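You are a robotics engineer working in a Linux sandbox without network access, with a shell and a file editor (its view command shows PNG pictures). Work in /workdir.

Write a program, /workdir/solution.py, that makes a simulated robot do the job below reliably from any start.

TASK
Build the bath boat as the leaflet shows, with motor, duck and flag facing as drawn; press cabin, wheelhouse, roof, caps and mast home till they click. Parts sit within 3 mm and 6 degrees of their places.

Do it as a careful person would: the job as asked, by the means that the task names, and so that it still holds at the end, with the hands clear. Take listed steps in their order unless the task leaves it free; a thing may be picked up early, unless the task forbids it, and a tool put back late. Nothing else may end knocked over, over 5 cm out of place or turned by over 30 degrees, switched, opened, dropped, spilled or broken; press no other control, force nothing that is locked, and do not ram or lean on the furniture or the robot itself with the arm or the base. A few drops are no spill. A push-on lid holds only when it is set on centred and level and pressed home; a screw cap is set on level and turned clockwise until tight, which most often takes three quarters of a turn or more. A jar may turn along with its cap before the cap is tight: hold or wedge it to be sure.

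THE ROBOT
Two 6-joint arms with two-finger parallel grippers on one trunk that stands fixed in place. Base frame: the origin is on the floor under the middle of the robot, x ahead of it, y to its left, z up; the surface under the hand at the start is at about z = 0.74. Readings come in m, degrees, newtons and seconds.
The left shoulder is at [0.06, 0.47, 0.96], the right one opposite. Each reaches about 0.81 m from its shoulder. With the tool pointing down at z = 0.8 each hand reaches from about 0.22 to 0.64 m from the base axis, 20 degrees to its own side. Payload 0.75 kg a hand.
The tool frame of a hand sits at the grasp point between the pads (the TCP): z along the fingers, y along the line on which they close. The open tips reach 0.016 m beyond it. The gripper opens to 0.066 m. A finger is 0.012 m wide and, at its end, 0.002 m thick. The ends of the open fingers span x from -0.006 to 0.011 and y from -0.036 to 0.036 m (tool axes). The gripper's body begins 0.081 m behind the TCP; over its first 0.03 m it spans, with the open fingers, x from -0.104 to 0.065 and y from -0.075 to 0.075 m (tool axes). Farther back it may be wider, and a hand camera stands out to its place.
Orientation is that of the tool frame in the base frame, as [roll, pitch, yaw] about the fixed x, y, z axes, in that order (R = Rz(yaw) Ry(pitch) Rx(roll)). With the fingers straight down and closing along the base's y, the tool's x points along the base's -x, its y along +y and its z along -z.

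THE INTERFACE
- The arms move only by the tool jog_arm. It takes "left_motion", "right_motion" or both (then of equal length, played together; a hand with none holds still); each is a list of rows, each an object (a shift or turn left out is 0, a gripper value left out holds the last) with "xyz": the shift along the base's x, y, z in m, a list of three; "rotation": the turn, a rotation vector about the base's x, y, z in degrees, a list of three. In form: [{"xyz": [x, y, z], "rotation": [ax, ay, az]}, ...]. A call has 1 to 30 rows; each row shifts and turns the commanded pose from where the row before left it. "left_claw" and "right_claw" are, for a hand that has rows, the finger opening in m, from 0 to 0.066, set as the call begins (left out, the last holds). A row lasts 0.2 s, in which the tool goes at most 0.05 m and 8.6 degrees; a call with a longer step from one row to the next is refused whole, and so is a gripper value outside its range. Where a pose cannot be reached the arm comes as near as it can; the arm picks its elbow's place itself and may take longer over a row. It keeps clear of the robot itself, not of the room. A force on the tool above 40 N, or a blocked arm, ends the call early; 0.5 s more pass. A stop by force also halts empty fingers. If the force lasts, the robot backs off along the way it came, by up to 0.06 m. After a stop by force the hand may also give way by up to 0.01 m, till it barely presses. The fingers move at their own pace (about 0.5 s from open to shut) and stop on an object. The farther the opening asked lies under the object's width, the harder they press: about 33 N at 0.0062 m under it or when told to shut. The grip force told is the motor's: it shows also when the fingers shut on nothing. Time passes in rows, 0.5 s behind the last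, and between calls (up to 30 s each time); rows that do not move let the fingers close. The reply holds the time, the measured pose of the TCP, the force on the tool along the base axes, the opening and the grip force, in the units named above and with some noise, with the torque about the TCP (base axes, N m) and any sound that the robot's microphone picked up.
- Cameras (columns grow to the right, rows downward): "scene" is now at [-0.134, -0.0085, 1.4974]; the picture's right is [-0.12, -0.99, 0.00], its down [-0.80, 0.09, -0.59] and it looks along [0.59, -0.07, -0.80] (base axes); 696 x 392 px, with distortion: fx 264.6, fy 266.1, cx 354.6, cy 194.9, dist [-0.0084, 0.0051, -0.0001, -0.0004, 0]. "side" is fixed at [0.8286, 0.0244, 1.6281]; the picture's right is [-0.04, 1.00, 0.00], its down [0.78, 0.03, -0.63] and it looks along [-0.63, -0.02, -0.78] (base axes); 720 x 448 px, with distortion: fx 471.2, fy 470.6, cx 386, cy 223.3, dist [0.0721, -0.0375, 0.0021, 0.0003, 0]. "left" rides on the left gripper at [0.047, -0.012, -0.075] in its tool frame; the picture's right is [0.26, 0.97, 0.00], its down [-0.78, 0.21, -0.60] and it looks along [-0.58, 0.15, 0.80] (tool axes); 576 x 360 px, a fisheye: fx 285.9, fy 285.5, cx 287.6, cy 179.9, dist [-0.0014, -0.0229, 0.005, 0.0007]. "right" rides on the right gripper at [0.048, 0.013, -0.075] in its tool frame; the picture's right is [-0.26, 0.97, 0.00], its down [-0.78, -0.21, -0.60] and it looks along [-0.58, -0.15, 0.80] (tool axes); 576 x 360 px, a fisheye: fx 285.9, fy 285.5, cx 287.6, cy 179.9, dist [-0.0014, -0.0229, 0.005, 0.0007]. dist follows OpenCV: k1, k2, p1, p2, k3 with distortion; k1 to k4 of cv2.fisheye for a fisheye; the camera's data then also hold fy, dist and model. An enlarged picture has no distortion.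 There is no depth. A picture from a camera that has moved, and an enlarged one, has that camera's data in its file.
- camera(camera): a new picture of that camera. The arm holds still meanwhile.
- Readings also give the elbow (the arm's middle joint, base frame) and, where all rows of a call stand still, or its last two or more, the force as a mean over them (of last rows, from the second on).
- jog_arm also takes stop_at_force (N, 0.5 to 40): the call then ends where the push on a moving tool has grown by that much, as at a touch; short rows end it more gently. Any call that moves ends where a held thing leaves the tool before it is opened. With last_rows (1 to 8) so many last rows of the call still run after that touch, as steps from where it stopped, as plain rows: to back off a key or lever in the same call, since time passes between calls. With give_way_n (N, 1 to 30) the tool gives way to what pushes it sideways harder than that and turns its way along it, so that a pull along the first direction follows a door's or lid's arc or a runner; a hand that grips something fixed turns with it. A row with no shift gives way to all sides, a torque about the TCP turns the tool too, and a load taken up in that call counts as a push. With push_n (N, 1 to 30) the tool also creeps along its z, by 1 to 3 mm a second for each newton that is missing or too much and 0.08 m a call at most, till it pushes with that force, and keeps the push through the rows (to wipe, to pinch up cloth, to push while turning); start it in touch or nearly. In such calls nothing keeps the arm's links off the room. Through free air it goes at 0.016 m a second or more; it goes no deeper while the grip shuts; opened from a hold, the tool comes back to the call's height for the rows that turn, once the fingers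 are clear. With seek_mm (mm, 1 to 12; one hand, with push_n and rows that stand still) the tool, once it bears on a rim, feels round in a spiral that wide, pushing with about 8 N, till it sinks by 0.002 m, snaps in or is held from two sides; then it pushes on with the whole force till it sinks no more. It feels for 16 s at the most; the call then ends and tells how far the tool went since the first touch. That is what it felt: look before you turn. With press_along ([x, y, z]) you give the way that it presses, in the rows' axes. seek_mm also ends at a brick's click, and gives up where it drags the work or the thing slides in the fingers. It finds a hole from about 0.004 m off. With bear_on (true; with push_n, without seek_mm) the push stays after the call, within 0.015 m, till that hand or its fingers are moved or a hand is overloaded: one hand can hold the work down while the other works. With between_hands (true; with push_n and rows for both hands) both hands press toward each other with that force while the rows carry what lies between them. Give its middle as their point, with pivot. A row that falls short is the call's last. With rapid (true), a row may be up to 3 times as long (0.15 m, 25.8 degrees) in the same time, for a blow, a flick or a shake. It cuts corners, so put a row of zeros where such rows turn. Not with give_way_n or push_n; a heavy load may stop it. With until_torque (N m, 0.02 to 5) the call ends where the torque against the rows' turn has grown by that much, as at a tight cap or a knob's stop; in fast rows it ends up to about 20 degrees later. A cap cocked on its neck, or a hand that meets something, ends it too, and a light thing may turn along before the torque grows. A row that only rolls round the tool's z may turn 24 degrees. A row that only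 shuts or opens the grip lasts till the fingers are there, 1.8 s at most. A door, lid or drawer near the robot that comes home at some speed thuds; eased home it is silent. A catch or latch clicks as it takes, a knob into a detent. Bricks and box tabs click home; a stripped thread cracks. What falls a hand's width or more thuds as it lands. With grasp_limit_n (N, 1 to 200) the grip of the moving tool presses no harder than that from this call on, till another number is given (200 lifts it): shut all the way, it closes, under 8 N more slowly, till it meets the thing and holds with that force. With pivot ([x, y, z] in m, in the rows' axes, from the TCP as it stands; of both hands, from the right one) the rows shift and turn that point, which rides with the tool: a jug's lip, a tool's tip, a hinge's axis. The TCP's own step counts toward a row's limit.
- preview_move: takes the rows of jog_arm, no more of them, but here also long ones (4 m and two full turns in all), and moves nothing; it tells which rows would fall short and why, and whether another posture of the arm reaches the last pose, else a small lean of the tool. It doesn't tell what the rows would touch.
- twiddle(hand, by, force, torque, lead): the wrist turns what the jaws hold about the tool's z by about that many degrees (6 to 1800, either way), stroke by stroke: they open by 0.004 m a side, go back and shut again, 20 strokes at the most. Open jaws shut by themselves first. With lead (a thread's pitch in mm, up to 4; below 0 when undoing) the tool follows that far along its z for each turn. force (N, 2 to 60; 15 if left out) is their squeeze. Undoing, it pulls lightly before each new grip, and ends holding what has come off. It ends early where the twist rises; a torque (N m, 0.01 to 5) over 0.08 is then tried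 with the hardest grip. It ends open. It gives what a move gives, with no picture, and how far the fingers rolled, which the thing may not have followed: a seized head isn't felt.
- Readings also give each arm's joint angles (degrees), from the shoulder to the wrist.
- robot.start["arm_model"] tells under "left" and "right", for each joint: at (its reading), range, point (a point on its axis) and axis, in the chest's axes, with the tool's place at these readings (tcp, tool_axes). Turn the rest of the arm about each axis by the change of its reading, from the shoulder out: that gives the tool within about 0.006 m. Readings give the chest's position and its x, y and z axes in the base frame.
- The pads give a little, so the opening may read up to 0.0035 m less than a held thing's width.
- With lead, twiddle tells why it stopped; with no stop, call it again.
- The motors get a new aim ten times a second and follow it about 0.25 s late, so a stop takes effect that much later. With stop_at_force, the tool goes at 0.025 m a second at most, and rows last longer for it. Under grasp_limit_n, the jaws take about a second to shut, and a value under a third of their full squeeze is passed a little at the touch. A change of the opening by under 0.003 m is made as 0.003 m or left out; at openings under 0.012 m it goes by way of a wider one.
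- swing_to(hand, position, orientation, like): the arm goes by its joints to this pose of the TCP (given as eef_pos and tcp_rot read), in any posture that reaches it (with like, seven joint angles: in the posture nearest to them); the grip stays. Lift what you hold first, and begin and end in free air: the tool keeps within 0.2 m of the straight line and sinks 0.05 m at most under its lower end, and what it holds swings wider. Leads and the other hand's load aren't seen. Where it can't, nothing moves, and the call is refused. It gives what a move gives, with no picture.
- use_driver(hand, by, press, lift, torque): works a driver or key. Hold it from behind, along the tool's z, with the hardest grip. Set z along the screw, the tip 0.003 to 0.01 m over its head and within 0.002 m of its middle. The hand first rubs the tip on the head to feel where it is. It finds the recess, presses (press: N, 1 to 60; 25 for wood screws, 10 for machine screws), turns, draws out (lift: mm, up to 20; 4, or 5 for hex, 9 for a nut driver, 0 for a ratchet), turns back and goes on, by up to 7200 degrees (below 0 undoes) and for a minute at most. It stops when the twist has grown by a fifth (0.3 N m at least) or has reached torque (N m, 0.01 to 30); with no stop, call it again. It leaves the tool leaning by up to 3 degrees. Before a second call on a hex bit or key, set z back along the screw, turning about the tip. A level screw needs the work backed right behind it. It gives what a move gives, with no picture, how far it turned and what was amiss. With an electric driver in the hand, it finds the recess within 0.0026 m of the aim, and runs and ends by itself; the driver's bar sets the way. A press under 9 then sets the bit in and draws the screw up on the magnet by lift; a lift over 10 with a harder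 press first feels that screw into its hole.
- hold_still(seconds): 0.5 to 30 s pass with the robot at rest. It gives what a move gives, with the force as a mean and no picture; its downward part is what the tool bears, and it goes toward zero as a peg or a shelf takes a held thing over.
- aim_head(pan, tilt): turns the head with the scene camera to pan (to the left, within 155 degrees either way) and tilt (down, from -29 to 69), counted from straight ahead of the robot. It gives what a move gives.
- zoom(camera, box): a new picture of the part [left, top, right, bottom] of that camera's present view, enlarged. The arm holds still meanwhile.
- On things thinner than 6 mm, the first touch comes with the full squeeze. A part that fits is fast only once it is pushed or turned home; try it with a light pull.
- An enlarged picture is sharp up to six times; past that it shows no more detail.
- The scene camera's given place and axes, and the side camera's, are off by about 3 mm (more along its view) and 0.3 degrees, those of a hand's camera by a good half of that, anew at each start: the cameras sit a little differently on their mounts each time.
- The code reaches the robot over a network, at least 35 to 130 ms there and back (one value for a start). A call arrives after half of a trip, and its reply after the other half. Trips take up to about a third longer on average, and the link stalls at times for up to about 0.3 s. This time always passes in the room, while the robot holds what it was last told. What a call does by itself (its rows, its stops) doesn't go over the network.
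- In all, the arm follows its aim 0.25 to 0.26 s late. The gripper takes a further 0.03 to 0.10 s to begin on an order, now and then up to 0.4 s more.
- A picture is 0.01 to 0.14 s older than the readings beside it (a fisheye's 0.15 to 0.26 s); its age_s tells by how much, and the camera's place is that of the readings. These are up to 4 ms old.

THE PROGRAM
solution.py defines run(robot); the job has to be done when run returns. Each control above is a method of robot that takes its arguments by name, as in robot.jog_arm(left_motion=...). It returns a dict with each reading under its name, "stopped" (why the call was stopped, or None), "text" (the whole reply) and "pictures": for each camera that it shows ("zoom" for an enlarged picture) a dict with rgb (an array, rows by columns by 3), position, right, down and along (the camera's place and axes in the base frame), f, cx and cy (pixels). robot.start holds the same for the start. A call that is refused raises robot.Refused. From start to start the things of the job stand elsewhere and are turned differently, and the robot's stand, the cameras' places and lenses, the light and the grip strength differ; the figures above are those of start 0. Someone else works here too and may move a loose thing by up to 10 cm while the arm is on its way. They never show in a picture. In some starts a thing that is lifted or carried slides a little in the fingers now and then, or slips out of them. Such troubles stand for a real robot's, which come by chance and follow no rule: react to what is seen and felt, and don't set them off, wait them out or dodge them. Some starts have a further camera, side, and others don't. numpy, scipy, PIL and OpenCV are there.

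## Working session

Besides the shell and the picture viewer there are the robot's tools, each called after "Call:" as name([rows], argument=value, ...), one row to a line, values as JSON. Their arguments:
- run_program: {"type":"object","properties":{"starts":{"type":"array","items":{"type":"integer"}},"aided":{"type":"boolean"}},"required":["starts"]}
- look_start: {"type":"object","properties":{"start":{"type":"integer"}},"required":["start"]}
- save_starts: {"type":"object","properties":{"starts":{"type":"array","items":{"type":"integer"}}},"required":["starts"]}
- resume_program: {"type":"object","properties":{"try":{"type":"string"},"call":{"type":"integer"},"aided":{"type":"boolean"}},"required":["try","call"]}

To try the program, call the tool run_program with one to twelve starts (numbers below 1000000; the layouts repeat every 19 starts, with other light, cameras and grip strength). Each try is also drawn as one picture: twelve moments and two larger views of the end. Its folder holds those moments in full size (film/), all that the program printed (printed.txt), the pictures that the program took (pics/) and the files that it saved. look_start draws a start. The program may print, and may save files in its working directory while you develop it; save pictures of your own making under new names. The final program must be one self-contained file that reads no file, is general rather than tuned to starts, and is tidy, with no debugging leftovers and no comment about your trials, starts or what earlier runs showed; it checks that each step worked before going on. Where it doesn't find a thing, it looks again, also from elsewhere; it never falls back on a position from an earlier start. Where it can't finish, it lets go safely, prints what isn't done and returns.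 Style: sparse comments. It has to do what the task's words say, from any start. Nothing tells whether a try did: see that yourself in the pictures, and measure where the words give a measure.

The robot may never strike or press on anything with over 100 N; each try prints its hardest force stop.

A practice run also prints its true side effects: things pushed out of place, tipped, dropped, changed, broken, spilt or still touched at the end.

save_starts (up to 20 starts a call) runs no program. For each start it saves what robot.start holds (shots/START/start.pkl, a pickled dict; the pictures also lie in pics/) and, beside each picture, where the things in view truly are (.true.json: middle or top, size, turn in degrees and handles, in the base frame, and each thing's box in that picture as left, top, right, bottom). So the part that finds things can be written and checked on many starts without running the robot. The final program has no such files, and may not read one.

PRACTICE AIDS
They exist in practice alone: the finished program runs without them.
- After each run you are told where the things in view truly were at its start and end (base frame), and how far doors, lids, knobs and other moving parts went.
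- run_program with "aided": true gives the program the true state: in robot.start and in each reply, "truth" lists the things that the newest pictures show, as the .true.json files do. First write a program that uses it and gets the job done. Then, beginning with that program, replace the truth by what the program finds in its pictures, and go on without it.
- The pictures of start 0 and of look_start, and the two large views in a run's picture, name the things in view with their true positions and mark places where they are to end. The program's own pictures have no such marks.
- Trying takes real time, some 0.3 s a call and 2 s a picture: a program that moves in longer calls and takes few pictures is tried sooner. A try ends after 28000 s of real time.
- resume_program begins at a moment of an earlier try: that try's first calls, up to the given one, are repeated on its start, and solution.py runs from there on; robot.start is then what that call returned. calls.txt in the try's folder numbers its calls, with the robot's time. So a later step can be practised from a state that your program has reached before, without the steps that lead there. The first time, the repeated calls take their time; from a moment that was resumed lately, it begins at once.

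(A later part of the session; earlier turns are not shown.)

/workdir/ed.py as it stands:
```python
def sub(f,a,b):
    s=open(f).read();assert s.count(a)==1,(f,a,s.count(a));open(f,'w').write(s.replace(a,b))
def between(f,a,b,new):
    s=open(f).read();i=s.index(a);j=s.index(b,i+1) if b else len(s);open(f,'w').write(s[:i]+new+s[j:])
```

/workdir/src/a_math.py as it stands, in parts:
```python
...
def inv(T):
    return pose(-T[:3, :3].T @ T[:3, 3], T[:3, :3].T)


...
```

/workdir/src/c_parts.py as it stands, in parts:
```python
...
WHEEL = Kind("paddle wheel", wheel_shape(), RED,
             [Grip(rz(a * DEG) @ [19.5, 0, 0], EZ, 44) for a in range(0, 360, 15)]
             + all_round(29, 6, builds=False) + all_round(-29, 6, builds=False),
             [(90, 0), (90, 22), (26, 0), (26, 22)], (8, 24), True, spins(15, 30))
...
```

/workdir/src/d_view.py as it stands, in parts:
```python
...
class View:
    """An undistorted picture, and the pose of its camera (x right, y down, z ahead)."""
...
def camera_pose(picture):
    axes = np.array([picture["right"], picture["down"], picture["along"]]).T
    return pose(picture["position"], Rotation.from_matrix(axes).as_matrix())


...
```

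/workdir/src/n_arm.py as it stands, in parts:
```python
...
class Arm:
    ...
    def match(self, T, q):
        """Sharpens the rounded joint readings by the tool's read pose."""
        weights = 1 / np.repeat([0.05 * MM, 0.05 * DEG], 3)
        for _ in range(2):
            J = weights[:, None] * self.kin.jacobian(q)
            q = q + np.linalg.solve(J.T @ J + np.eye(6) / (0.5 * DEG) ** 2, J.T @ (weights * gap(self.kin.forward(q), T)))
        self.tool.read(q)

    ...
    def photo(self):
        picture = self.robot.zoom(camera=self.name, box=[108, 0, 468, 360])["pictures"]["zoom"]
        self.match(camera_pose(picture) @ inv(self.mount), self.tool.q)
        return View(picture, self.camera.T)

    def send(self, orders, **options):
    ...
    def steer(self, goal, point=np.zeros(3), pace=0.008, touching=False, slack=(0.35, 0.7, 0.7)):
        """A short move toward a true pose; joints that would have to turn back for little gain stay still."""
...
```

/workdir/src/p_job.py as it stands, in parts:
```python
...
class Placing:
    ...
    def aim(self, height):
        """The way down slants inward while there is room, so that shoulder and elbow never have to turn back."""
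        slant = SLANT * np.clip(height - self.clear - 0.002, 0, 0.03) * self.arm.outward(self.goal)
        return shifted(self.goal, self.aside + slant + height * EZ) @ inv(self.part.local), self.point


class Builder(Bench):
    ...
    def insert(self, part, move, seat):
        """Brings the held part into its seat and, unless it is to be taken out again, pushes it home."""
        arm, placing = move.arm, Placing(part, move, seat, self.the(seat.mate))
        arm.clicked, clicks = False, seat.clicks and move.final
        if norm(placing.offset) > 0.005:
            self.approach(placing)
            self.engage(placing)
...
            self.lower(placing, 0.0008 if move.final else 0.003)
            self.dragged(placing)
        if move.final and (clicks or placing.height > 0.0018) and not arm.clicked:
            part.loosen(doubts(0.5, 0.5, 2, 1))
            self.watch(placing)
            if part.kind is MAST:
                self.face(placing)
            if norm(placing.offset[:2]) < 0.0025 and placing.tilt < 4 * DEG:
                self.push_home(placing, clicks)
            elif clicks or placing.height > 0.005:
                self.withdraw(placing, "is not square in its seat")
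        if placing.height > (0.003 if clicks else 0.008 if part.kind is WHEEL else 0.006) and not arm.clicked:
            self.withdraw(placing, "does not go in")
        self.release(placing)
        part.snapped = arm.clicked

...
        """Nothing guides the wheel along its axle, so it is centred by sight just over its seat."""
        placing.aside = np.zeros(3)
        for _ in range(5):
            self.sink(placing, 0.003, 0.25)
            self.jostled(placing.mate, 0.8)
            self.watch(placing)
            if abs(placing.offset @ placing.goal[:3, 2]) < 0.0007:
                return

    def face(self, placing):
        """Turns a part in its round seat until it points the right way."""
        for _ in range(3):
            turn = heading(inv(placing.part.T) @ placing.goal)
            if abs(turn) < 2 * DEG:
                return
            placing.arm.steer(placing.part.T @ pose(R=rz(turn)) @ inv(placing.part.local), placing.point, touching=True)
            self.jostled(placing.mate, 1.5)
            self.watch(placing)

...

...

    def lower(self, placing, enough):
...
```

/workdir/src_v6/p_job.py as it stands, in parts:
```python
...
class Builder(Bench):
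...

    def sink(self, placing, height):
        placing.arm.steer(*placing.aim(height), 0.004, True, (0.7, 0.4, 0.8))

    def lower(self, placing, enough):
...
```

```bash
cd /workdir; python3 - <<'E'
from ed import sub, between
sub('src/p_job.py', """            if part.kind is WHEEL:
                self.set_midway(placing)
""", "")
between('src/p_job.py', "    def set_midway(self, placing):", "    def face(self, placing):", "")
sub('src/p_job.py', """    def sink(self, placing, height, slack=0.7):
        placing.arm.steer(*placing.aim(height), 0.004, True, (slack, 0.4, 0.8))
""", """    def sink(self, placing, height):
        placing.arm.steer(*placing.aim(height), 0.004, True, (0.7, 0.4, 0.8))
""")
sub('src/n_arm.py', """        picture = self.robot.zoom(camera=self.name, box=[108, 0, 468, 360])["pictures"]["zoom"]
        self.match(camera_pose(picture) @ inv(self.mount), self.tool.q)
        return View(picture, self.camera.T)
""", """        return View(self.robot.zoom(camera=self.name, box=[108, 0, 468, 360])["pictures"]["zoom"], self.camera.T)
""")
E
diff -r src_v7 src; echo; awk '/^\[101\] PUT/,/^\[109\] PLAN/' runs/033_start47/log.txt | cut -c1-170; echo ======; awk '/^\[15[0-9]\]/,/^\[163\]/' runs/033_start46/log.txt | cut -c1-170 | head -60
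```

```text
diff -r src_v7/e_fit.py src/e_fit.py
73c73
<             self.paint = float(colour_odds()[paints, view.bins()[spots[:, 1], spots[:, 0]]].mean())
---
>             self.paint = float(colour_odds()[paints, colour_bin(view.smooth[spots[:, 1], spots[:, 0]])].mean())
diff -r src_v7/m_plan.py src/m_plan.py
262,264c262,264
<     outline = footprints(poses)
<     near, fair, wide = (c > 0 for c in relief.clearance(outline, 8, 20, 35))
<     cost = np.where(near & inside(outline).all(1), 1.5 * ~fair + 0.7 * ~wide, np.inf)
---
>     near, fair, wide, within = np.hstack([[*relief.clearance(outline, 8, 20, 35), inside(outline).all(1)]
>                                           for outline in map(footprints, np.array_split(poses, 20))]) > 0
>     cost = np.where(near & within, 1.5 * ~fair + 0.7 * ~wide, np.inf)
diff -r src_v7/n_arm.py src/n_arm.py
64,66c64
<         picture = self.robot.zoom(camera=self.name, box=[108, 0, 468, 360])["pictures"]["zoom"]
<         self.match(camera_pose(picture) @ inv(self.mount), self.tool.q)
<         return View(picture, self.camera.T)
---
>         return View(self.robot.zoom(camera=self.name, box=[108, 0, 468, 360])["pictures"]["zoom"], self.camera.T)
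diff -r src_v7/o_eyes.py src/o_eyes.py
45a46
>             view.cache.clear()
153,154c154,157
<         poses = [fit.T for view, fingers in views
<                  for fit in find(view, kind, self.fixtures + standing + fingers, allowed)[:3] if fit.edges > 0.25]
---
>         poses = []
>         for view, fingers in views:
>             poses += [fit.T for fit in find(view, kind, self.fixtures + standing + fingers, allowed)[:3] if fit.edges > 0.25]
>             view.cache.clear()
367a371
>         overview.cache.clear()
375c379
<                 self.view.T = arm.camera.T
---
>                 self.view.T, self.view.cache = arm.camera.T, {}
diff -r src_v7/p_job.py src/p_job.py
345c345,346
<             part.reset(placing.goal @ pose(R=rz(spin)), doubts(0.6, rise, 1 + rise, 2.5), placing.mate)
---
>             play = 2.0 if part.kind is WHEEL else 0.6
>             part.reset(placing.goal @ pose(R=rz(spin)), doubts(play, rise, 1 + rise, 2.5), placing.mate)
436c437
<         return part.parent is self.the(seat.mate) and norm(off[:2]) < 0.0025 and abs(off[2]) < 0.003 and norm(off[3:]) < 4.5 * DEG
---
>         return part.parent is self.the(seat.mate) and norm(off[:2]) < 0.0018 and abs(off[2]) < 0.003 and norm(off[3:]) < 4.5 * DEG

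[101] PUT paddle wheel
[102]   l go p[0.4654, 0.2841, 0.8603] off [2.7, 0.2, -0.6] [-0.0, -0.0, 0.1] F [-2, 1, -7] w43.2  q [-23, 26, 92, -3, 63, 72]
[103]   l go p[0.4092, 0.0407, 0.856] off [-1.4, -1.8, -4.9] [0.4, 0.4, 0.7] F [-13, 15, -1] w43.2  q [-49, 47, 55, -3, 78, 82]
[104]   l go p[0.4101, 0.0433, 0.8436] off [-0.6, 0.9, -2.4] [0.4, 0.0, 0.1] F [4, -5, 3] w43.2  q [-49, 47, 57, -3, 75, 83]
[104]   LOOK 18 l ['paddle wheel', 'hull']
[105]     fit hull         ok  e0.64 p1.9 n300 m0 [-0.1, 0.2, 0.3] [0.0, -0.0, 0.0]
[105]     fit wheelhouse   ok  e0.46 p1.0 n300 m1 [0.2, 0.4, 0.4] [-0.2, 0.2, -0.0]
[105]     fit ballast      ok  e0.46 p0.6 n300 m3 [0.5, -0.3, 0.7] [-0.8, -0.2, -0.1]
[105]     fit funnel       ok  e0.54 p0.2 n271 m2 [-1.1, -2.7, -1.5] [0.0, 0.0, -0.0]
[105]     fit paddle wheel ok  e0.58 p2.1 n300 m0 [0.0, -0.2, 0.0] [-0.4, -0.3, 0.0]
[105]     = paddle wheel at [0.4129, 0.046, 0.8161] yaw 42.3 tilt 92.5 sd [0.3, 0.3, 0.5] [0.4, 0.4, 0.3] true [0.417, 0.047, 0.816] -135.0 3
[105]     = hull at [0.3292, -0.0315, 0.7631] yaw -134.8 tilt 0.0 sd [0.4, 0.4, 0.4] [0.1, 0.1, 0.1] true [0.334, -0.029, 0.763] -135.0 0
[105]     in hand [-1.9, 0.9, -1.6] [-2.9, -0.8, 0.4] offset [3.4, -3.2, 42.2] tilt 2.4
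[106]   l go p[0.4105, 0.0431, 0.8379] off [-0.1, -1.2, 1.6] [-0.4, -0.2, 0.1] F [-13, 15, 0] w43.2  q 0+--+-
[106]       miss [0.0, 1.4, -1.6] [0.3, 0.4, -0.1] h 36.6
[107]   l go p[0.4127, 0.0446, 0.8356] off [2.9, -0.5, 6.4] [-0.4, -0.4, 0.1] F [-11, 14, 5] w43.2  q -+0+0-
[107]       miss [-3.1, 0.8, -6.4] [-0.1, 0.3, -0.2] h 34.4
[107]   LOOK 19 l ['paddle wheel', 'hull']
[108]     fit hull         BAD e0.14 p1.5 n300 m6 [-0.1, -0.5, 0.9] [-0.0, -0.0, -0.2]
[108]     fit hull         BAD e0.16 p1.5 n300 m3 [-1.9, -2.4, 1.0] [-0.2, 0.2, -0.2]
[108]     fit hull         ok  e0.33 p1.6 n300 m8 [1.1, 1.2, 2.1] [-0.1, 0.1, -0.0]
[108]     find_again hull True
[108]     fit wheelhouse   ok  e0.45 p0.9 n300 m3 [-0.4, 0.4, -1.2] [0.0, 0.1, -0.1]
[108]     fit ballast      ok  e0.43 p0.7 n300 m4 [0.3, -0.3, -0.0] [-0.8, -0.3, 0.0]
[108]     fit funnel       ok  e0.55 p0.3 n278 m5 [-1.3, -3.0, -2.8] [-0.0, 0.1, -0.0]
[108]     fit paddle wheel ok  e0.57 p2.1 n300 m0 [-0.0, -0.1, -0.1] [-0.2, -0.0, 0.1]
[108]     = paddle wheel at [0.4145, 0.0476, 0.8078] yaw 45.0 tilt 90.3 sd [0.2, 0.3, 0.4] [0.4, 0.4, 0.3] true [0.418, 0.049, 0.809] -134.0 0
[108]     = hull at [0.3166, -0.0441, 0.7637] yaw -134.6 tilt 0.2 sd [0.5, 0.5, 0.4] [0.1, 0.1, 0.2] true [0.335, -0.028, 0.769] -135.0 4
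[108]     in hand [-1.9, 1.0, -1.6] [-3.1, -0.8, 0.2] offset [17.9, 10.6, 33.7] tilt 0.5
[108] TROUBLE the boat has shifted
[109]   l grip 0.0 -> 43.2 F [-11, 14, 5] 32.9
[109] SITS paddle wheel False [-19.4, 5.8, 33.5] [0.3, -0.0, -0.1]
[109] PLAN paddle wheel left final False cost 2.8 lean 3->3 w44 goal [0.32, 0.16, 0.775] hold t 204.1
======
[150]   l go p[0.4057, 0.0822, 0.8116] off [-0.7, 0.3, 0.4] [0.2, 0.1, 0.3] F [2, -3, 4] w53.8  q 0++---
[150]       miss [0.6, -0.5, -0.4] [-0.2, -0.1, -0.3] 
[151]   l go p[0.4058, 0.0824, 0.8067] off [-0.0, 0.4, 0.5] [-0.0, -0.1, 0.1] F [3, -3, 4] w53.8  q -++--+
[151]       miss [0.1, -0.3, -0.5] [-0.0, 0.1, -0.0] 
[152]   l grip 0.0 -> 42.8 F [2, -2, 5] 33.0
[153]   l go p[0.4048, 0.0835, 0.8089] off [-1.4, 0.6, -1.6] [0.1, 0.1, -0.1] F [-10, 12, 1] w42.8  q 0+--+-
[153]       miss [1.3, -0.5, 2.8] [-0.6, -0.5, 0.1] 
[154]   l go p[0.4069, 0.083, 0.8189] off [0.7, 0.1, 0.2] [0.0, -0.1, -0.1] F [-11, 12, 1] w42.8  q 0+-++-
[154]       miss [-0.8, -0.1, 2.8] [-1.4, -0.9, 0.2] 
[155]   l go p[0.4065, 0.0814, 0.8316] off [0.4, -1.5, -0.2] [0.0, 0.3, 0.0] F [1, -1, -6] w42.8  q 0-0-+-
[155]       miss [-0.5, 1.6, 0.1] [-1.0, -1.1, 0.1] 
[155] PUT paddle wheel
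[156]   l go p[0.4077, 0.0806, 0.8663] off [1.2, -0.8, 1.5] [0.1, -0.2, -0.1] F [-1, 1, -7] w42.8  q [-49, 39, 69, 0, 70, 82]
[157]   l go p[0.4114, 0.0755, 0.8651] off [0.9, 0.4, 0.4] [-0.1, -0.2, 0.0] F [-10, 12, 0] w42.8  q [-49, 40, 68, 1, 69, 81]
[158]   l go p[0.4111, 0.0746, 0.8506] off [0.5, -0.4, 0.9] [-0.3, -0.1, 0.0] F [3, -2, 4] w42.8  q [-49, 41, 69, 1, 66, 81]
[158]   LOOK 28 l ['paddle wheel', 'hull']
[159]     fit hull         ok  e0.51 p1.9 n300 m8 [-0.9, 0.7, -0.6] [0.0, 0.1, 0.2]
[159]     fit roof         ok  e0.56 p2.4 n300 m0 [0.5, 0.8, 0.7] [-0.0, 0.2, -0.1]
[159]     fit paddle wheel ok  e0.61 p2.3 n300 m0 [-0.1, -0.3, -0.5] [-0.1, 0.0, 0.0]
[159]     = paddle wheel at [0.4121, 0.0771, 0.8189] yaw -133.9 tilt 89.7 sd [0.3, 0.3, 0.5] [0.4, 0.4, 0.4] true [0.415, 0.076, 0.818] -135.0 33
[159]     = hull at [0.3294, 0.0008, 0.7631] yaw -134.6 tilt 0.1 sd [0.3, 0.4, 0.3] [0.1, 0.1, 0.1] true [0.332, 0.003, 0.763] -134.0 0
[159]     in hand [-1.8, 0.4, 0.5] [-0.1, -2.8, -0.3] offset [3.3, -4.6, 44.7] tilt 2.7
[160]   l go p[0.4102, 0.0745, 0.8436] off [1.4, -1.9, 2.2] [-0.6, -0.4, 0.2] F [2, -2, 4] w42.8  q -+0+--
[160]       miss [-1.7, 2.2, -2.1] [0.3, 0.1, -0.2] h 37.1
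[161]   l go p[0.4101, 0.0791, 0.836] off [2.5, 1.5, 1.5] [0.2, -0.3, 0.0] F [8, -7, 12] w42.8  q -++0-+
[161]       miss [-2.6, -1.6, -1.4] [-0.1, 0.3, -0.0] h 29.4
[161]   LOOK 29 l ['paddle wheel', 'hull']
[162]     fit hull         BAD e0.08 p1.7 n300 m3 [-0.6, -0.2, 0.3] [-0.0, -0.0, -0.0]
[162]     fit hull         BAD e0.11 p1.7 n300 m1 [-2.9, -0.1, 0.5] [-0.0, -0.1, -0.4]
[162]     fit hull         BAD e0.20 p1.8 n300 m1 [-6.3, -16.0, 0.1] [-0.2, 0.0, 6.3]
[162]     find_again hull False
[162] LOSE hull
[162]     fit roof         ok  e0.45 p1.7 n300 m1 [0.7, 0.8, 0.9] [-0.1, 0.0, 0.1]
[162]     turn_to roof [-2.1, -3.2, -1.5] [12.7, 0.4, -5.4]
[162]     fit roof         ok  e0.40 p1.9 n300 m0 [0.1, 0.2, 0.2] [-0.3, 0.3, -0.2]
[162]     fit paddle wheel ok  e0.61 p2.3 n300 m0 [0.0, -0.1, -0.3] [-0.2, -0.2, 0.1]
[162]     = paddle wheel at [0.4121, 0.0832, 0.8036] yaw -134.0 tilt 89.7 sd [0.2, 0.3, 0.5] [0.4, 0.4, 0.3] true [0.415, 0.083, 0.803] -135.0 30
[162] TROUBLE the boat has moved
[163]   l grip 0.0 -> 42.8 F [9, -7, 12] 33.0
```

```bash
cd /workdir && ls && wc -l src/*.py && cat src/c_parts.py
```

```text
an1.py
an2.py
an3.py
an4.py
an5.py
arm1.pkl
arm1.py
armfit.py
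bias.py
calib0.py
calib1.py
chk.py
ck.py
col0.py
col1.py
creep.py
creep2.py
creep3.py
ctl.py
ctl2.py
ctl3.py
ctl4.py
ctl5.py
ctl6.py
ctl7.py
det1.py
dev.py
ds.py
duck.py
e032.txt
ed.py
eng.py
exp
fingfit.py
fitall.py
fmask.py
fr.py
fr2.py
hooks.py
hooks_names.py
hull0.pkl
hullmove.py
inhand.py
jolt.py
jumps.py
kin0.py
lg.sh
lk.py
mc.log
mc.pkl
mc.py
mem.py
mk.sh
mont.py
moved.py
ov.py
par.json
parfit.py
parts0.pkl
pics
pk.py
pl.py
plan1.py
plot.py
refine.py
rev.py
runs
sa.log
sa.pkl
sagr.py
sb.log
sb.pkl
sc.py
sc2.py
seats.py
shots
showtrue.py
sm.py
snd.py
sol_020.py
sol_029.py
sol_030.py
sol_032.py
solution.py
src
src_v1
src_v2
src_v3
src_v4
src_v5
src_v6
src_v7
start0
sw.py
sw2.py
sw3.py
sw4.py
sw5.py
t.png
t.py
t2.png
tri.py
trk.py
trk2.py
truthlib.py
tw.py
twins.py
wheel2.py
wheelstat.py
why2.py
why3.py
   103 src/a_math.py
   108 src/b_shape.py
    59 src/c_colour.py
   274 src/c_parts.py
   204 src/d_view.py
   112 src/e_fit.py
   152 src/f_find.py
    54 src/k_kin.py
   138 src/l_belief.py
   274 src/m_plan.py
   212 src/n_arm.py
   410 src/o_eyes.py
   508 src/p_job.py
  2608 total


# ---------------------------------------------------------------- the kit

def hull_shape():
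    half = [(-80, -42), (55.4, -42), (85.5, -35), (110.5, -19)]
    outline = np.array(half + [(125.4, 0)] + [(x, -y) for x, y in half[::-1]])
    pockets = [rect(-47.1, -13.1, -13, 13), circle(12, 18.2)]
    s = Shape().loft([level(outline, 0), level(outline, 30)], BLUE)
    s.cover(outline, 30, BLUE, pockets).cover(outline, 0, BLUE, up=False)
    for pocket in pockets:
        s.loft([level(pocket, 30), level(pocket, 14)], BLUE).cover(pocket, 14, BLUE)
    for x, y in itertools.product((-56.9, 40.9), (-21.7, 21.7)):
        s.prism([(square(2.95, x, y), 30), (square(2.95, x, y), 34.2), (square(1.5, x, y), 37.3)], BLUE)
    s.lathe([(7.8, 30), (7.8, 46.3), (4.4, 46.3), (4.4, 30), (0, 30)], BLUE, pose([90.4, 0, 0]))
    for y in ((-32.1, -26.2), (26.2, 32.1)):
        s.box(-125.7, -80, *y, 12.8, 31.1, BLUE)
        for foot, tip in (((-125.7, -116.2), (-125.7, -119)), ((-108.9, -99.5), (-106.1, -99.5))):
            s.prism([(rect(*foot, *y), 31.1), (rect(*foot, *y), 40.1), (rect(*tip, *y), 45.3)], BLUE)
    rail = outline + 0.55 * unit(outline - np.c_[np.minimum(outline[:, 0], 70), np.zeros(9)])
    rail[[0, -1], 0] += 1.5
    for a, b in zip(rail, rail[1:]):
        s.lathe([(1.2, 0), (1.2, norm(b - a))], WHITE, pose([*a, 22.3], align(EZ, np.r_[b - a, 0])), n=12)
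    return s


def motor_shape():
    body = rect(-16, 16, -12, 12)
    gear = circle(1, n=24) * np.where(np.arange(24) % 2, 7.1, 5.8)[:, None] - [7, 0]
    s = Shape().prism([(rect(-14.5, 14.5, -10.5, 10.5), 0), (body, 3), (body, 30)], GREEN)
    return s.loft([level(gear, 30), level(gear, 32.3), level(0 * gear - [7, 0], 32.3)], WHITE)


def ballast_shape():
    return Shape().lathe([(0, 0), (9.5, 0), (11, 1.5), (11, 28.8), (9.5, 30.3), (0, 30.3)], STEEL)


def wheel_shape():
    s = Shape().lathe([(5.5, -19), (5.5, 19)], RED, n=16)
    for T in (None, pose(R=rx(math.pi))):
        s.lathe([(0, 19.1), (27, 19.1), (27, 22), (0, 22)], RED, T, n=40)
        s.lathe([(3, 22), (3, 34.5), (2.4, 35), (0, 35)], STEEL, T, n=16)
    for k in range(8):
        s.box(4, 26, -1, 1, -19.1, 19.1, RED, pose(R=rz(k * 45 * DEG)))
    return s


def cabin_shape():
    outer, inner = rect(-55, 55, -28, 28), rect(-52.3, 52.3, -25.3, 25.3)
    s = Shape().loft([level(inner, 23), level(inner, 0), level(outer, 0), level(outer, 26)], WHITE)
    s.cover(outer, 26, WHITE).cover(inner, 23, WHITE, up=False)
    for x in (-40, -10):
        s.lathe([(3.9, 26), (3.9, 78), (2.8, 79.2), (0, 79.2)], WHITE, pose([x, 0, 0]), n=20)
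    for x, side in itertools.product(range(-40, 41, 20), (1, -1)):
        s.lathe([(5, 0), (0, 0)], NAVY, pose([x, side * 28.2, 13], rx(-side * 90 * DEG)), n=16)
    return s


def deck_shape():
    corners = np.repeat([[52, 23], [-52, 23], [-52, -23], [52, -23]], 5, 0)
    a = (np.arange(20) // 5 + np.arange(20) % 5 / 4) * 90 * DEG
    outline = corners + 6 * np.c_[np.cos(a), np.sin(a)]
    holes = [circle(4.5, x, n=20) for x in (-40, -10)]
    s = Shape().loft([level(outline, 0), level(outline, 8)], BROWN, smooth=True)
    s.cover(outline, 8, BROWN, holes).cover(outline, 0, BROWN, holes, up=False)
    for hole in holes:
        s.loft([level(hole, 8), level(hole, 0)], BROWN)
    s.prism([(square(13.8, 34), 8), (square(13.8, 34), 11.9), (square(12.4, 34), 13.9)], BROWN)
    return s.lathe([(3, 13.9), (3, 20.8), (1.7, 22), (0, 22)], BROWN, pose([34, 0, 0]), n=16)


def duck_shape():
    s = Shape().lathe([(0, 9), (3.4, 9), (3.4, 1), (4.4, 0), (8.4, 0), (8.4, 1)], YELLOW, n=24)
    s.lathe([(8.4, 1), (8.4, 8.5), (8, 12), (5.6, 14.6), (4, 15)], YELLOW, smooth=True, n=24)
    s.lathe([(4, 14.5), (6.8, 16.5), (7.3, 19), (6.8, 21.6), (4.2, 24.8)], YELLOW, smooth=True, n=24)
    s.lathe([(0, 24.8), (5.4, 24.8), (5.4, 27.1), (0, 27.1)], WHITE, n=24)
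    for y in (-3.6, 3.6):
        s.lathe([(0, -1), (0.8, -0.5), (0.8, 0.5), (0, 1)], BLACK, pose([5.85, y, 21.2]), smooth=True, n=8)
    return s.box(5, 10.8, -2.8, 2.8, 17.2, 19.3, ORANGE)


def wheelhouse_shape():
    s = Shape()
    for low, high in ((0, 16), (36.2, 42)):
        s.loft([level(square(a), z) for a, z in ((14.25, low), (17, low), (17, high), (14.25, high), (14.25, low))], WHITE)
    for k in range(4):
        s.box(13.1, 17, 13.1, 17, 16, 36.2, WHITE, pose(R=rz(k * 90 * DEG)))
    return s


def roof_shape():
    s = Shape().prism([(square(20), 6.4), (square(20), 13.8), (square(18.8), 15)], RED)
    return s.prism([(square(12.5), 0), (square(14), 2), (square(14), 6.4)], RED)


def funnel_shape():
    profile = [(5.2, 0), (11, 0), (11, 12.85), (11, 23.15), (11, 36), (5.2, 36), (4.4, 35), (4.4, 1), (5.2, 0)]
    return Shape().lathe(profile, lambda k, _: RED if k == 2 else BLACK)


def cap_shape():
    profile = [(0, 9.5), (4.2, 9.5), (4.2, 1), (5.2, 0), (12, 0), (12, 12.4), (11.6, 12.9), (7.9, 12.9), (0, 12.9)]
    return Shape().lathe(profile, lambda k, _: BLACK if k == 7 else ORANGE)


def ring_shape():
    profile = [(13.67 + 5.07 * math.cos(a), 5.05 + 5.07 * math.sin(a)) for a in np.arange(17) * 22.5 * DEG]
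    return Shape().lathe(profile, lambda _, i: WHITE if i % 9 < 3 else ORANGE, smooth=True, n=36)


def mast_shape():
    flag = np.array([[-3.6, 70.4], [-3.6, 90], [-28.1, 80]])
    s = Shape().lathe([(0, 0), (2.6, 0), (3.9, 1.2), (3.9, 38), (8.5, 38), (8.5, 52), (3.9, 52),
                       (3.9, 91.4), (3.3, 92), (0, 92)], WHITE, n=20)
    return s.prism([(flag, -0.85), (flag, 0.85)], GREEN, pose(R=rx(90 * DEG)))


def board_shape(rails):
    s = Shape().box(-135, 135, -125, 125, 0, 8, GREY)
    if rails:
        return s.box(50, 100, 88, 92, 8, 14, GREY).box(50, 100, 48, 52, 8, 14, GREY)
    return s.lathe([(8.5, 8), (8.5, 24), (4.5, 24), (4.5, 8)], GREY, pose([93, -86, 0]), n=16)


def tray_shape():
    s = Shape().box(-130, 130, -84, 84, 0, 8, WHITE)
    for y in (-63, -21, 21, 63):
        s.box(-103, -72, y - 7, y + 7, 8, 20, ANY)
    return s


def leaflet_shape():
    return Shape().prism([(rect(0, 3, -210, 210), z) for z in range(0, 298, 27)], WHITE, pose([0, 0, 1.5], ry(30 * DEG)))


def stand_shape():
    s = Shape().box(-240, 178, -605, 605, 600, 835, HAND)
    for y in (-470, 470):
        s.lathe([(110, 835), (110, 882), (88, 882), (88, 910), (65, 910), (65, 970), (0, 970)], HAND, pose([60, y, 0]), n=16)
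    return s


# A finger's sections: z, then from and to along the tool's x, and outward from its pad.
FINGER = np.array([(-81, -12, 30, 6, 27), (-70, -17, 30.5, 6, 30), (-61, -22, 32, 6, 32), (-56, -24, 33.5, 6, 32),
                   (-51, -23, 30, 6, 31), (-46, -22, 23.5, 6, 28), (-41, -21.2, 20.2, 5.5, 27),
                   (-25, -15.6, 17.0, 3.96, 19.86), (16, -1.2, 8.85, 0, 1.55)])


def finger_shape(side):
    s = Shape().prism([(rect(a, b, *sorted((side * c, side * d))), z) for z, a, b, c, d in FINGER], HAND)
    s.box(-22, 5, *sorted((side * 6, side * 28)), -81, -56, HAND).done()
    s.edges = s.edges[s.points[s.edges[:, :2], 2].min(1) > -0.026]
    s.creased = np.zeros(len(s.edges), bool)
    return s


def slab(profile, y0, y1):
    """A block of the hand, from its outline in the tool's x and z."""
    outline = np.array(profile, float)
    outline = outline[ConvexHull(outline).vertices]
    return Shape().prism([(outline, -y1), (outline, -y0)], HAND, pose(R=rx(90 * DEG))).done()


FINGERS = {side: finger_shape(side) for side in (1, -1)}
HOUSING = [slab([(-27, -81), (40, -81), (46, -108), (-32, -108)], -77, 77),
           slab([(-36, -108), (24, -108), (30, -210), (-30, -210)], -30, 30),
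           slab([(-102, -97), (-112, -121), (-72, -143), (-33, -136), (-33, -120)], -24, 24)]
LENS = {side: slab([(57, -68), (67, -84), (48, -100), (38, -84)], -13 * side - 14, -13 * side + 14) for side in (1, -1)}
BACKDROP = Shape().box(0, 1200, -1000, 1000, 690, 700, WOOD).done()
UNSEEN = Shape().box(178, 800, -800, 800, 700, 860, ANY).done()
STAND = stand_shape().done()


def tipped(lean, side=0):
    """The direction, in a part's own axes, that points down when it lies so."""
    return rz(side * DEG) @ np.array([math.sin(lean * DEG), 0, -math.cos(lean * DEG)])


def about(point, R):
    return pose(np.multiply(point, MM), R) @ pose(np.multiply(point, -MM))


class Grip:
    """Where the fingertips pinch a part, along which line, and how wide it is there."""

    def __init__(self, point, axis, width, builds=True, cost=0.0):
        self.point, self.axis, self.width = np.multiply(point, MM), np.array(axis, float), width * MM
        self.builds, self.cost = builds, cost


def all_round(z, width, **more):
    return [Grip([0, 0, z], rz(a * DEG) @ EY, width, **more) for a in range(0, 180, 15)]


def both_ways(z, along_x, along_y, **more):
    return [Grip([0, 0, z], EX, along_x, **more), Grip([0, 0, z], EY, along_y, **more)]


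class Kind:
    """rests: how it can lie, best way first. folds: turns about z in which it looks the same, and in which it fits.

    twins: turns after which it looks nearly the same."""

    def __init__(self, name, shape, paint, grips=(), rests=((0, 0),), folds=(1, 1), flips=False, twins=()):
        self.name, self.shape, self.paint, self.grips = name, shape.done(), paint, grips
        self.rests = [tipped(*rest) for rest in rests]
        self.folds, self.twins, self.rolls = folds[0], twins, len(grips) >= 12
        self.fits = [pose(R=rz(2 * math.pi * k / folds[1])) for k in range(folds[1])]
        if flips:
            self.fits += [S @ about(self.shape.middle / MM, rx(math.pi)) for S in self.fits]


def spins(*degrees):
    return [pose(R=rz(a * DEG)) for a in degrees]


SIDES = [(90, a) for a in range(0, 360, 90)]
HULL = Kind("hull", hull_shape(), BLUE,
            [Grip([-2.4, 0, 24], EX, 21.4)] + [Grip([18.2, y, 24], EY, 32, cost=0.5) for y in (-26, 26)])
TOWED_HULL = Kind("hull", hull_shape(), BLUE,
                  [Grip([90.4, 0, 41], rz(a * DEG) @ EY, 15.6) for a in range(0, 180, 15)]
                  + [Grip([x, y, 26], EY, 5.9, cost=0.5) for x in (-90, -104, -120) for y in (-29.15, 29.15)])
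MOTOR = Kind("motor", motor_shape(), GREEN, both_ways(21.5, 32, 24) + both_ways(16, 32, 24, builds=False),
             [(0, 0), *SIDES, (180, 0)],
             twins=[about([0, 0, 15], ry(a * 90 * DEG) @ rz(b * math.pi)) for a in range(4) for b in (0, 1)][1:])
BALLAST = Kind("ballast", ballast_shape(), STEEL,
               all_round(21.5, 22) + all_round(8.5, 22) + all_round(15, 22, builds=False),
               [(0, 0), (90, 0)], (24, 24), True)
WHEEL = Kind("paddle wheel", wheel_shape(), RED,
             [Grip(rz(a * DEG) @ [19.5, 0, 0], EZ, 44) for a in range(0, 360, 15)]
             + all_round(29, 6, builds=False) + all_round(-29, 6, builds=False),
             [(90, 0), (90, 22), (26, 0), (26, 22)], (8, 24), True, spins(15, 30))
CABIN = Kind("cabin", cabin_shape(), WHITE,
             [Grip([0, 0, 14], EY, 56)] + [Grip([-25, 0, z], EX, 37.8, builds=False) for z in (40, 52)],
             [(0, 0), (90, 90), (90, 270)], twins=spins(180))
DECK = Kind("deck", deck_shape(), BROWN, [Grip([x, 0, 5], EY, 58, cost=abs(x) / 20) for x in (0, -20, 20)]
            + [Grip([34, 0, 19.3], rz(a * DEG) @ EX, 6, builds=False) for a in (0, -25, 25)],
            twins=spins(180))
DUCK = Kind("duck", duck_shape(), YELLOW, all_round(6, 16.6) + all_round(9, 16.6, builds=False),
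            [(0, 0)] + [(97, a) for a in range(60, 301, 60)])
DUCK_TURNS = spins(*range(0, 360, 5))
WHEELHOUSE = Kind("wheelhouse", wheelhouse_shape(), WHITE, both_ways(10, 34, 34), [(0, 0), (90, 0), (180, 0)], (4, 4),
                  twins=[about([0, 0, 21], rx(math.pi))])
ROOF = Kind("roof", roof_shape(), RED, both_ways(10.5, 40, 40), [(0, 0), (90, 0), (180, 0)], (4, 4))
FUNNEL = Kind("funnel", funnel_shape(), BLACK, all_round(22, 22) + all_round(14, 22), [(0, 0), (90, 0)], (24, 24), True)
CAP = Kind("cap", cap_shape(), ORANGE, all_round(6, 24) + all_round(9, 24, cost=0.3),
           [(0, 0), (90, 0), (180, 0)], (24, 24), twins=[about([0, 0, 6.45], rx(math.pi))])
RING = Kind("life ring", ring_shape(), ORANGE, all_round(5, 36.4) + all_round(6.3, 36.4, cost=1.0),
            [(0, 0)], (4, 24), True, spins(30, 60))
MAST = Kind("mast", mast_shape(), WHITE,
            all_round(45, 17) + [grip for z in (27, 61) for grip in all_round(z, 7.8, builds=False, cost=1.0)],
            [(90, a) for a in (80, 110, 250, 280)], twins=spins(*range(40, 360, 40)))
BOARDS = [Kind("board", board_shape(rails), GREY) for rails in (True, False)]
TRAY = Kind("cable tray", tray_shape(), WHITE)
LEAFLET = Kind("leaflet", leaflet_shape(), WHITE)


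class Seat:
    """Where a part belongs on its mate, and whether it clicks.

    Heights above that: entry, where it first touches; caught, where it is surely in; clear, where it has room."""

    def __init__(self, kind, mate, place, entry, clicks=False, R=None, clear=0, bite=2.8):
        self.kind, self.mate, self.local, self.clicks = kind, mate, pose(np.multiply(place, MM), R), clicks
        self.entry, self.caught, self.clear = entry * MM, (entry - bite) * MM, max(entry, clear) * MM


STEPS = [Seat(MOTOR, HULL, (-30.1, 0, 14), 16), Seat(BALLAST, HULL, (18.2, 0, 14), 16),
         Seat(WHEEL, HULL, (-112.5, 0, 34.1), 14, R=rx(90 * DEG)), Seat(CABIN, HULL, (-8, 0, 30), 7.5, True, clear=16, bite=4.3),
         Seat(DECK, CABIN, (0, 0, 26), 53), Seat(DUCK, DECK, (34, 0, 14), 8),
         Seat(WHEELHOUSE, DECK, (34, 0, 8), 6, True, clear=24), Seat(ROOF, WHEELHOUSE, (0, 0, 35.6), 6.4, True),
         Seat(FUNNEL, CABIN, (-40, 0, 34), 45), Seat(FUNNEL, CABIN, (-10, 0, 34), 45),
         Seat(CAP, CABIN, (-40, 0, 70), 9.2, True), Seat(CAP, CABIN, (-10, 0, 70), 9.2, True),
         Seat(RING, HULL, (90.4, 0, 30), 16), Seat(MAST, HULL, (90.4, 0, 30), 16, True)]
```

```bash
cd /workdir && diff -r src_v7 src; cat mk.sh; cat chk.py; cat e032.txt
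```

```text
diff -r src_v7/e_fit.py src/e_fit.py
73c73
<             self.paint = float(colour_odds()[paints, view.bins()[spots[:, 1], spots[:, 0]]].mean())
---
>             self.paint = float(colour_odds()[paints, colour_bin(view.smooth[spots[:, 1], spots[:, 0]])].mean())
diff -r src_v7/m_plan.py src/m_plan.py
262,264c262,264
<     outline = footprints(poses)
<     near, fair, wide = (c > 0 for c in relief.clearance(outline, 8, 20, 35))
<     cost = np.where(near & inside(outline).all(1), 1.5 * ~fair + 0.7 * ~wide, np.inf)
---
>     near, fair, wide, within = np.hstack([[*relief.clearance(outline, 8, 20, 35), inside(outline).all(1)]
>                                           for outline in map(footprints, np.array_split(poses, 20))]) > 0
>     cost = np.where(near & within, 1.5 * ~fair + 0.7 * ~wide, np.inf)
diff -r src_v7/n_arm.py src/n_arm.py
64,66c64
<         picture = self.robot.zoom(camera=self.name, box=[108, 0, 468, 360])["pictures"]["zoom"]
<         self.match(camera_pose(picture) @ inv(self.mount), self.tool.q)
<         return View(picture, self.camera.T)
---
>         return View(self.robot.zoom(camera=self.name, box=[108, 0, 468, 360])["pictures"]["zoom"], self.camera.T)
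diff -r src_v7/o_eyes.py src/o_eyes.py
45a46
>             view.cache.clear()
153,154c154,157
<         poses = [fit.T for view, fingers in views
<                  for fit in find(view, kind, self.fixtures + standing + fingers, allowed)[:3] if fit.edges > 0.25]
---
>         poses = []
>         for view, fingers in views:
>             poses += [fit.T for fit in find(view, kind, self.fixtures + standing + fingers, allowed)[:3] if fit.edges > 0.25]
>             view.cache.clear()
367a371
>         overview.cache.clear()
375c379
<                 self.view.T = arm.camera.T
---
>                 self.view.T, self.view.cache = arm.camera.T, {}
diff -r src_v7/p_job.py src/p_job.py
345c345,346
<             part.reset(placing.goal @ pose(R=rz(spin)), doubts(0.6, rise, 1 + rise, 2.5), placing.mate)
---
>             play = 2.0 if part.kind is WHEEL else 0.6
>             part.reset(placing.goal @ pose(R=rz(spin)), doubts(play, rise, 1 + rise, 2.5), placing.mate)
436c437
<         return part.parent is self.the(seat.mate) and norm(off[:2]) < 0.0025 and abs(off[2]) < 0.003 and norm(off[3:]) < 4.5 * DEG
---
>         return part.parent is self.the(seat.mate) and norm(off[:2]) < 0.0018 and abs(off[2]) < 0.003 and norm(off[3:]) < 4.5 * DEG
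#!/bin/bash
# dev build: pieces, an optional override, hooks
cd /workdir; cat src/*.py $1 hooks.py > solution.py; python -c "import ast;ast.parse(open('solution.py').read())"
import numpy as np, sys
# name: (along, across, z) in the hull's frame, from the hull's middle; required heading fold
ORDER='hull ballast motor wheel deck duck funnel funnel ring cabin house roof cap cap mast'.split()
WANT=dict(ballast=([18.3],769,0),motor=([-30],770,360),wheel=([-112.4],774,180),deck=([-7.9],807,360),duck=([27.3],823.5,360),
 funnel=([-47.9,-17.9],822,0),ring=([90.5],775,0),cabin=([-7.9],809.6,360),house=([26.1],825,90),roof=([26.1],848,90),cap=([-47.9,-17.9],847,0),mast=([80.6],816,360))
for line in open(sys.argv[1]):
    s,*v=line.split(); v=np.array(v,float).reshape(15,4); h=v[0]; a=np.radians(h[3]); R=np.array([[np.cos(a),np.sin(a)],[-np.sin(a),np.cos(a)]])
    rows=[]
    for n,p in list(zip(ORDER,v))[1:]:
        xs,z,fold=WANT[n]; q=R@(p[:2]-h[:2]); d=min(np.linalg.norm([q[0]-x,q[1],p[2]-z]) for x in xs)
        t=abs((p[3]-h[3]+fold/2)%fold-fold/2) if fold else 0
        rows.append((n,d,t,abs(p[2]-z)))
    w=max(rows,key=lambda r:r[1]); u=max(rows,key=lambda r:r[2])
    print(s,f'worst place {w[0]} {w[1]:.1f} mm | worst turn {u[0]} {u[2]:.0f} deg | worst height {max(r[3] for r in rows):.1f} mm')
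55 338 -12 763 -89 338 -30 769 0 337 17 770 -89 334 100 774 -88 337 -5 807 -89 338 -40 823 -89 337 36 822 0 338 6 822 0 340 -102 775 0 338 -4 809 -89 337 -39 825 1 337 -39 848 1 337 6 847 0 337 36 847 0 340 -92 816 -88
56 277 -30 763 -90 277 -48 769 0 277 0 770 -90 278 82 774 -90 277 -22 807 -91 276 -57 824 -90 277 18 822 0 277 -13 822 0 276 -120 775 0 277 -22 810 -90 276 -56 825 89 276 -56 848 -1 277 18 847 0 277 -12 847 0 276 -111 816 -89
57 279 -17 763 -89 279 -37 769 0 278 12 770 -88 276 94 774 91 279 -10 807 -86 282 -45 824 -87 277 30 822 0 278 0 822 0 281 -107 775 0 279 -10 810 -89 281 -44 825 93 281 -44 848 -177 277 30 847 0 278 0 847 0 281 -98 816 -88
59 307 -42 763 -133 295 -56 769 0 328 -21 770 -133 383 39 774 47 312 -36 807 -135 287 -61 823 -134 319 -30 822 0 339 -7 822 0 245 -108 775 0 312 -37 809 -133 288 -60 825 45 288 -60 848 45 319 -30 847 0 340 -8 847 0 252 -102 816 -134
62 322 -9 763 -90 322 -27 769 0 322 21 770 -90 323 103 774 -90 322 -1 807 -90 321 -36 824 -88 322 39 822 0 322 8 822 0 322 -99 775 0 322 -2 810 -90 321 -35 825 90 321 -35 848 -91 322 38 847 0 322 8 847 0 322 -90 816 -89
63 289 -15 763 -89 290 -34 769 0 289 15 770 -89 289 96 774 91 289 -7 807 -90 289 -42 824 -89 290 2 822 0 289 32 822 0 291 -106 775 0 289 -8 810 -89 289 -41 825 91 289 -41 848 -89 289 2 847 0 288 32 847 0 291 -96 816 -89
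64 302 0 763 -59 312 -16 769 0 288 25 770 -59 247 97 774 -59 299 7 807 -59 316 -23 824 -57 278 41 822 0 294 15 822 0 349 -77 775 0 299 7 810 -59 316 -22 825 31 316 -22 848 -150 294 15 847 0 278 41 847 0 344 -69 816 -60
65 345 10 763 -43 359 -2 769 0 324 31 770 -43 264 88 774 -43 339 15 807 -45 364 -10 824 -46 310 42 822 0 331 22 822 0 411 -51 775 0 339 15 810 -43 363 -9 825 136 363 -9 848 -134 332 22 847 0 310 43 847 0 404 -45 816 -44
66 333 -24 763 -148 317 -34 769 0 358 -9 770 -148 429 34 774 32 339 -21 807 -147 310 -40 824 -149 373 1 822 0 347 -15 822 0 256 -72 775 0 339 -20 810 -148 311 -39 825 33 311 -39 848 33 373 1 847 0 348 -15 847 0 264 -67 816 -148
```

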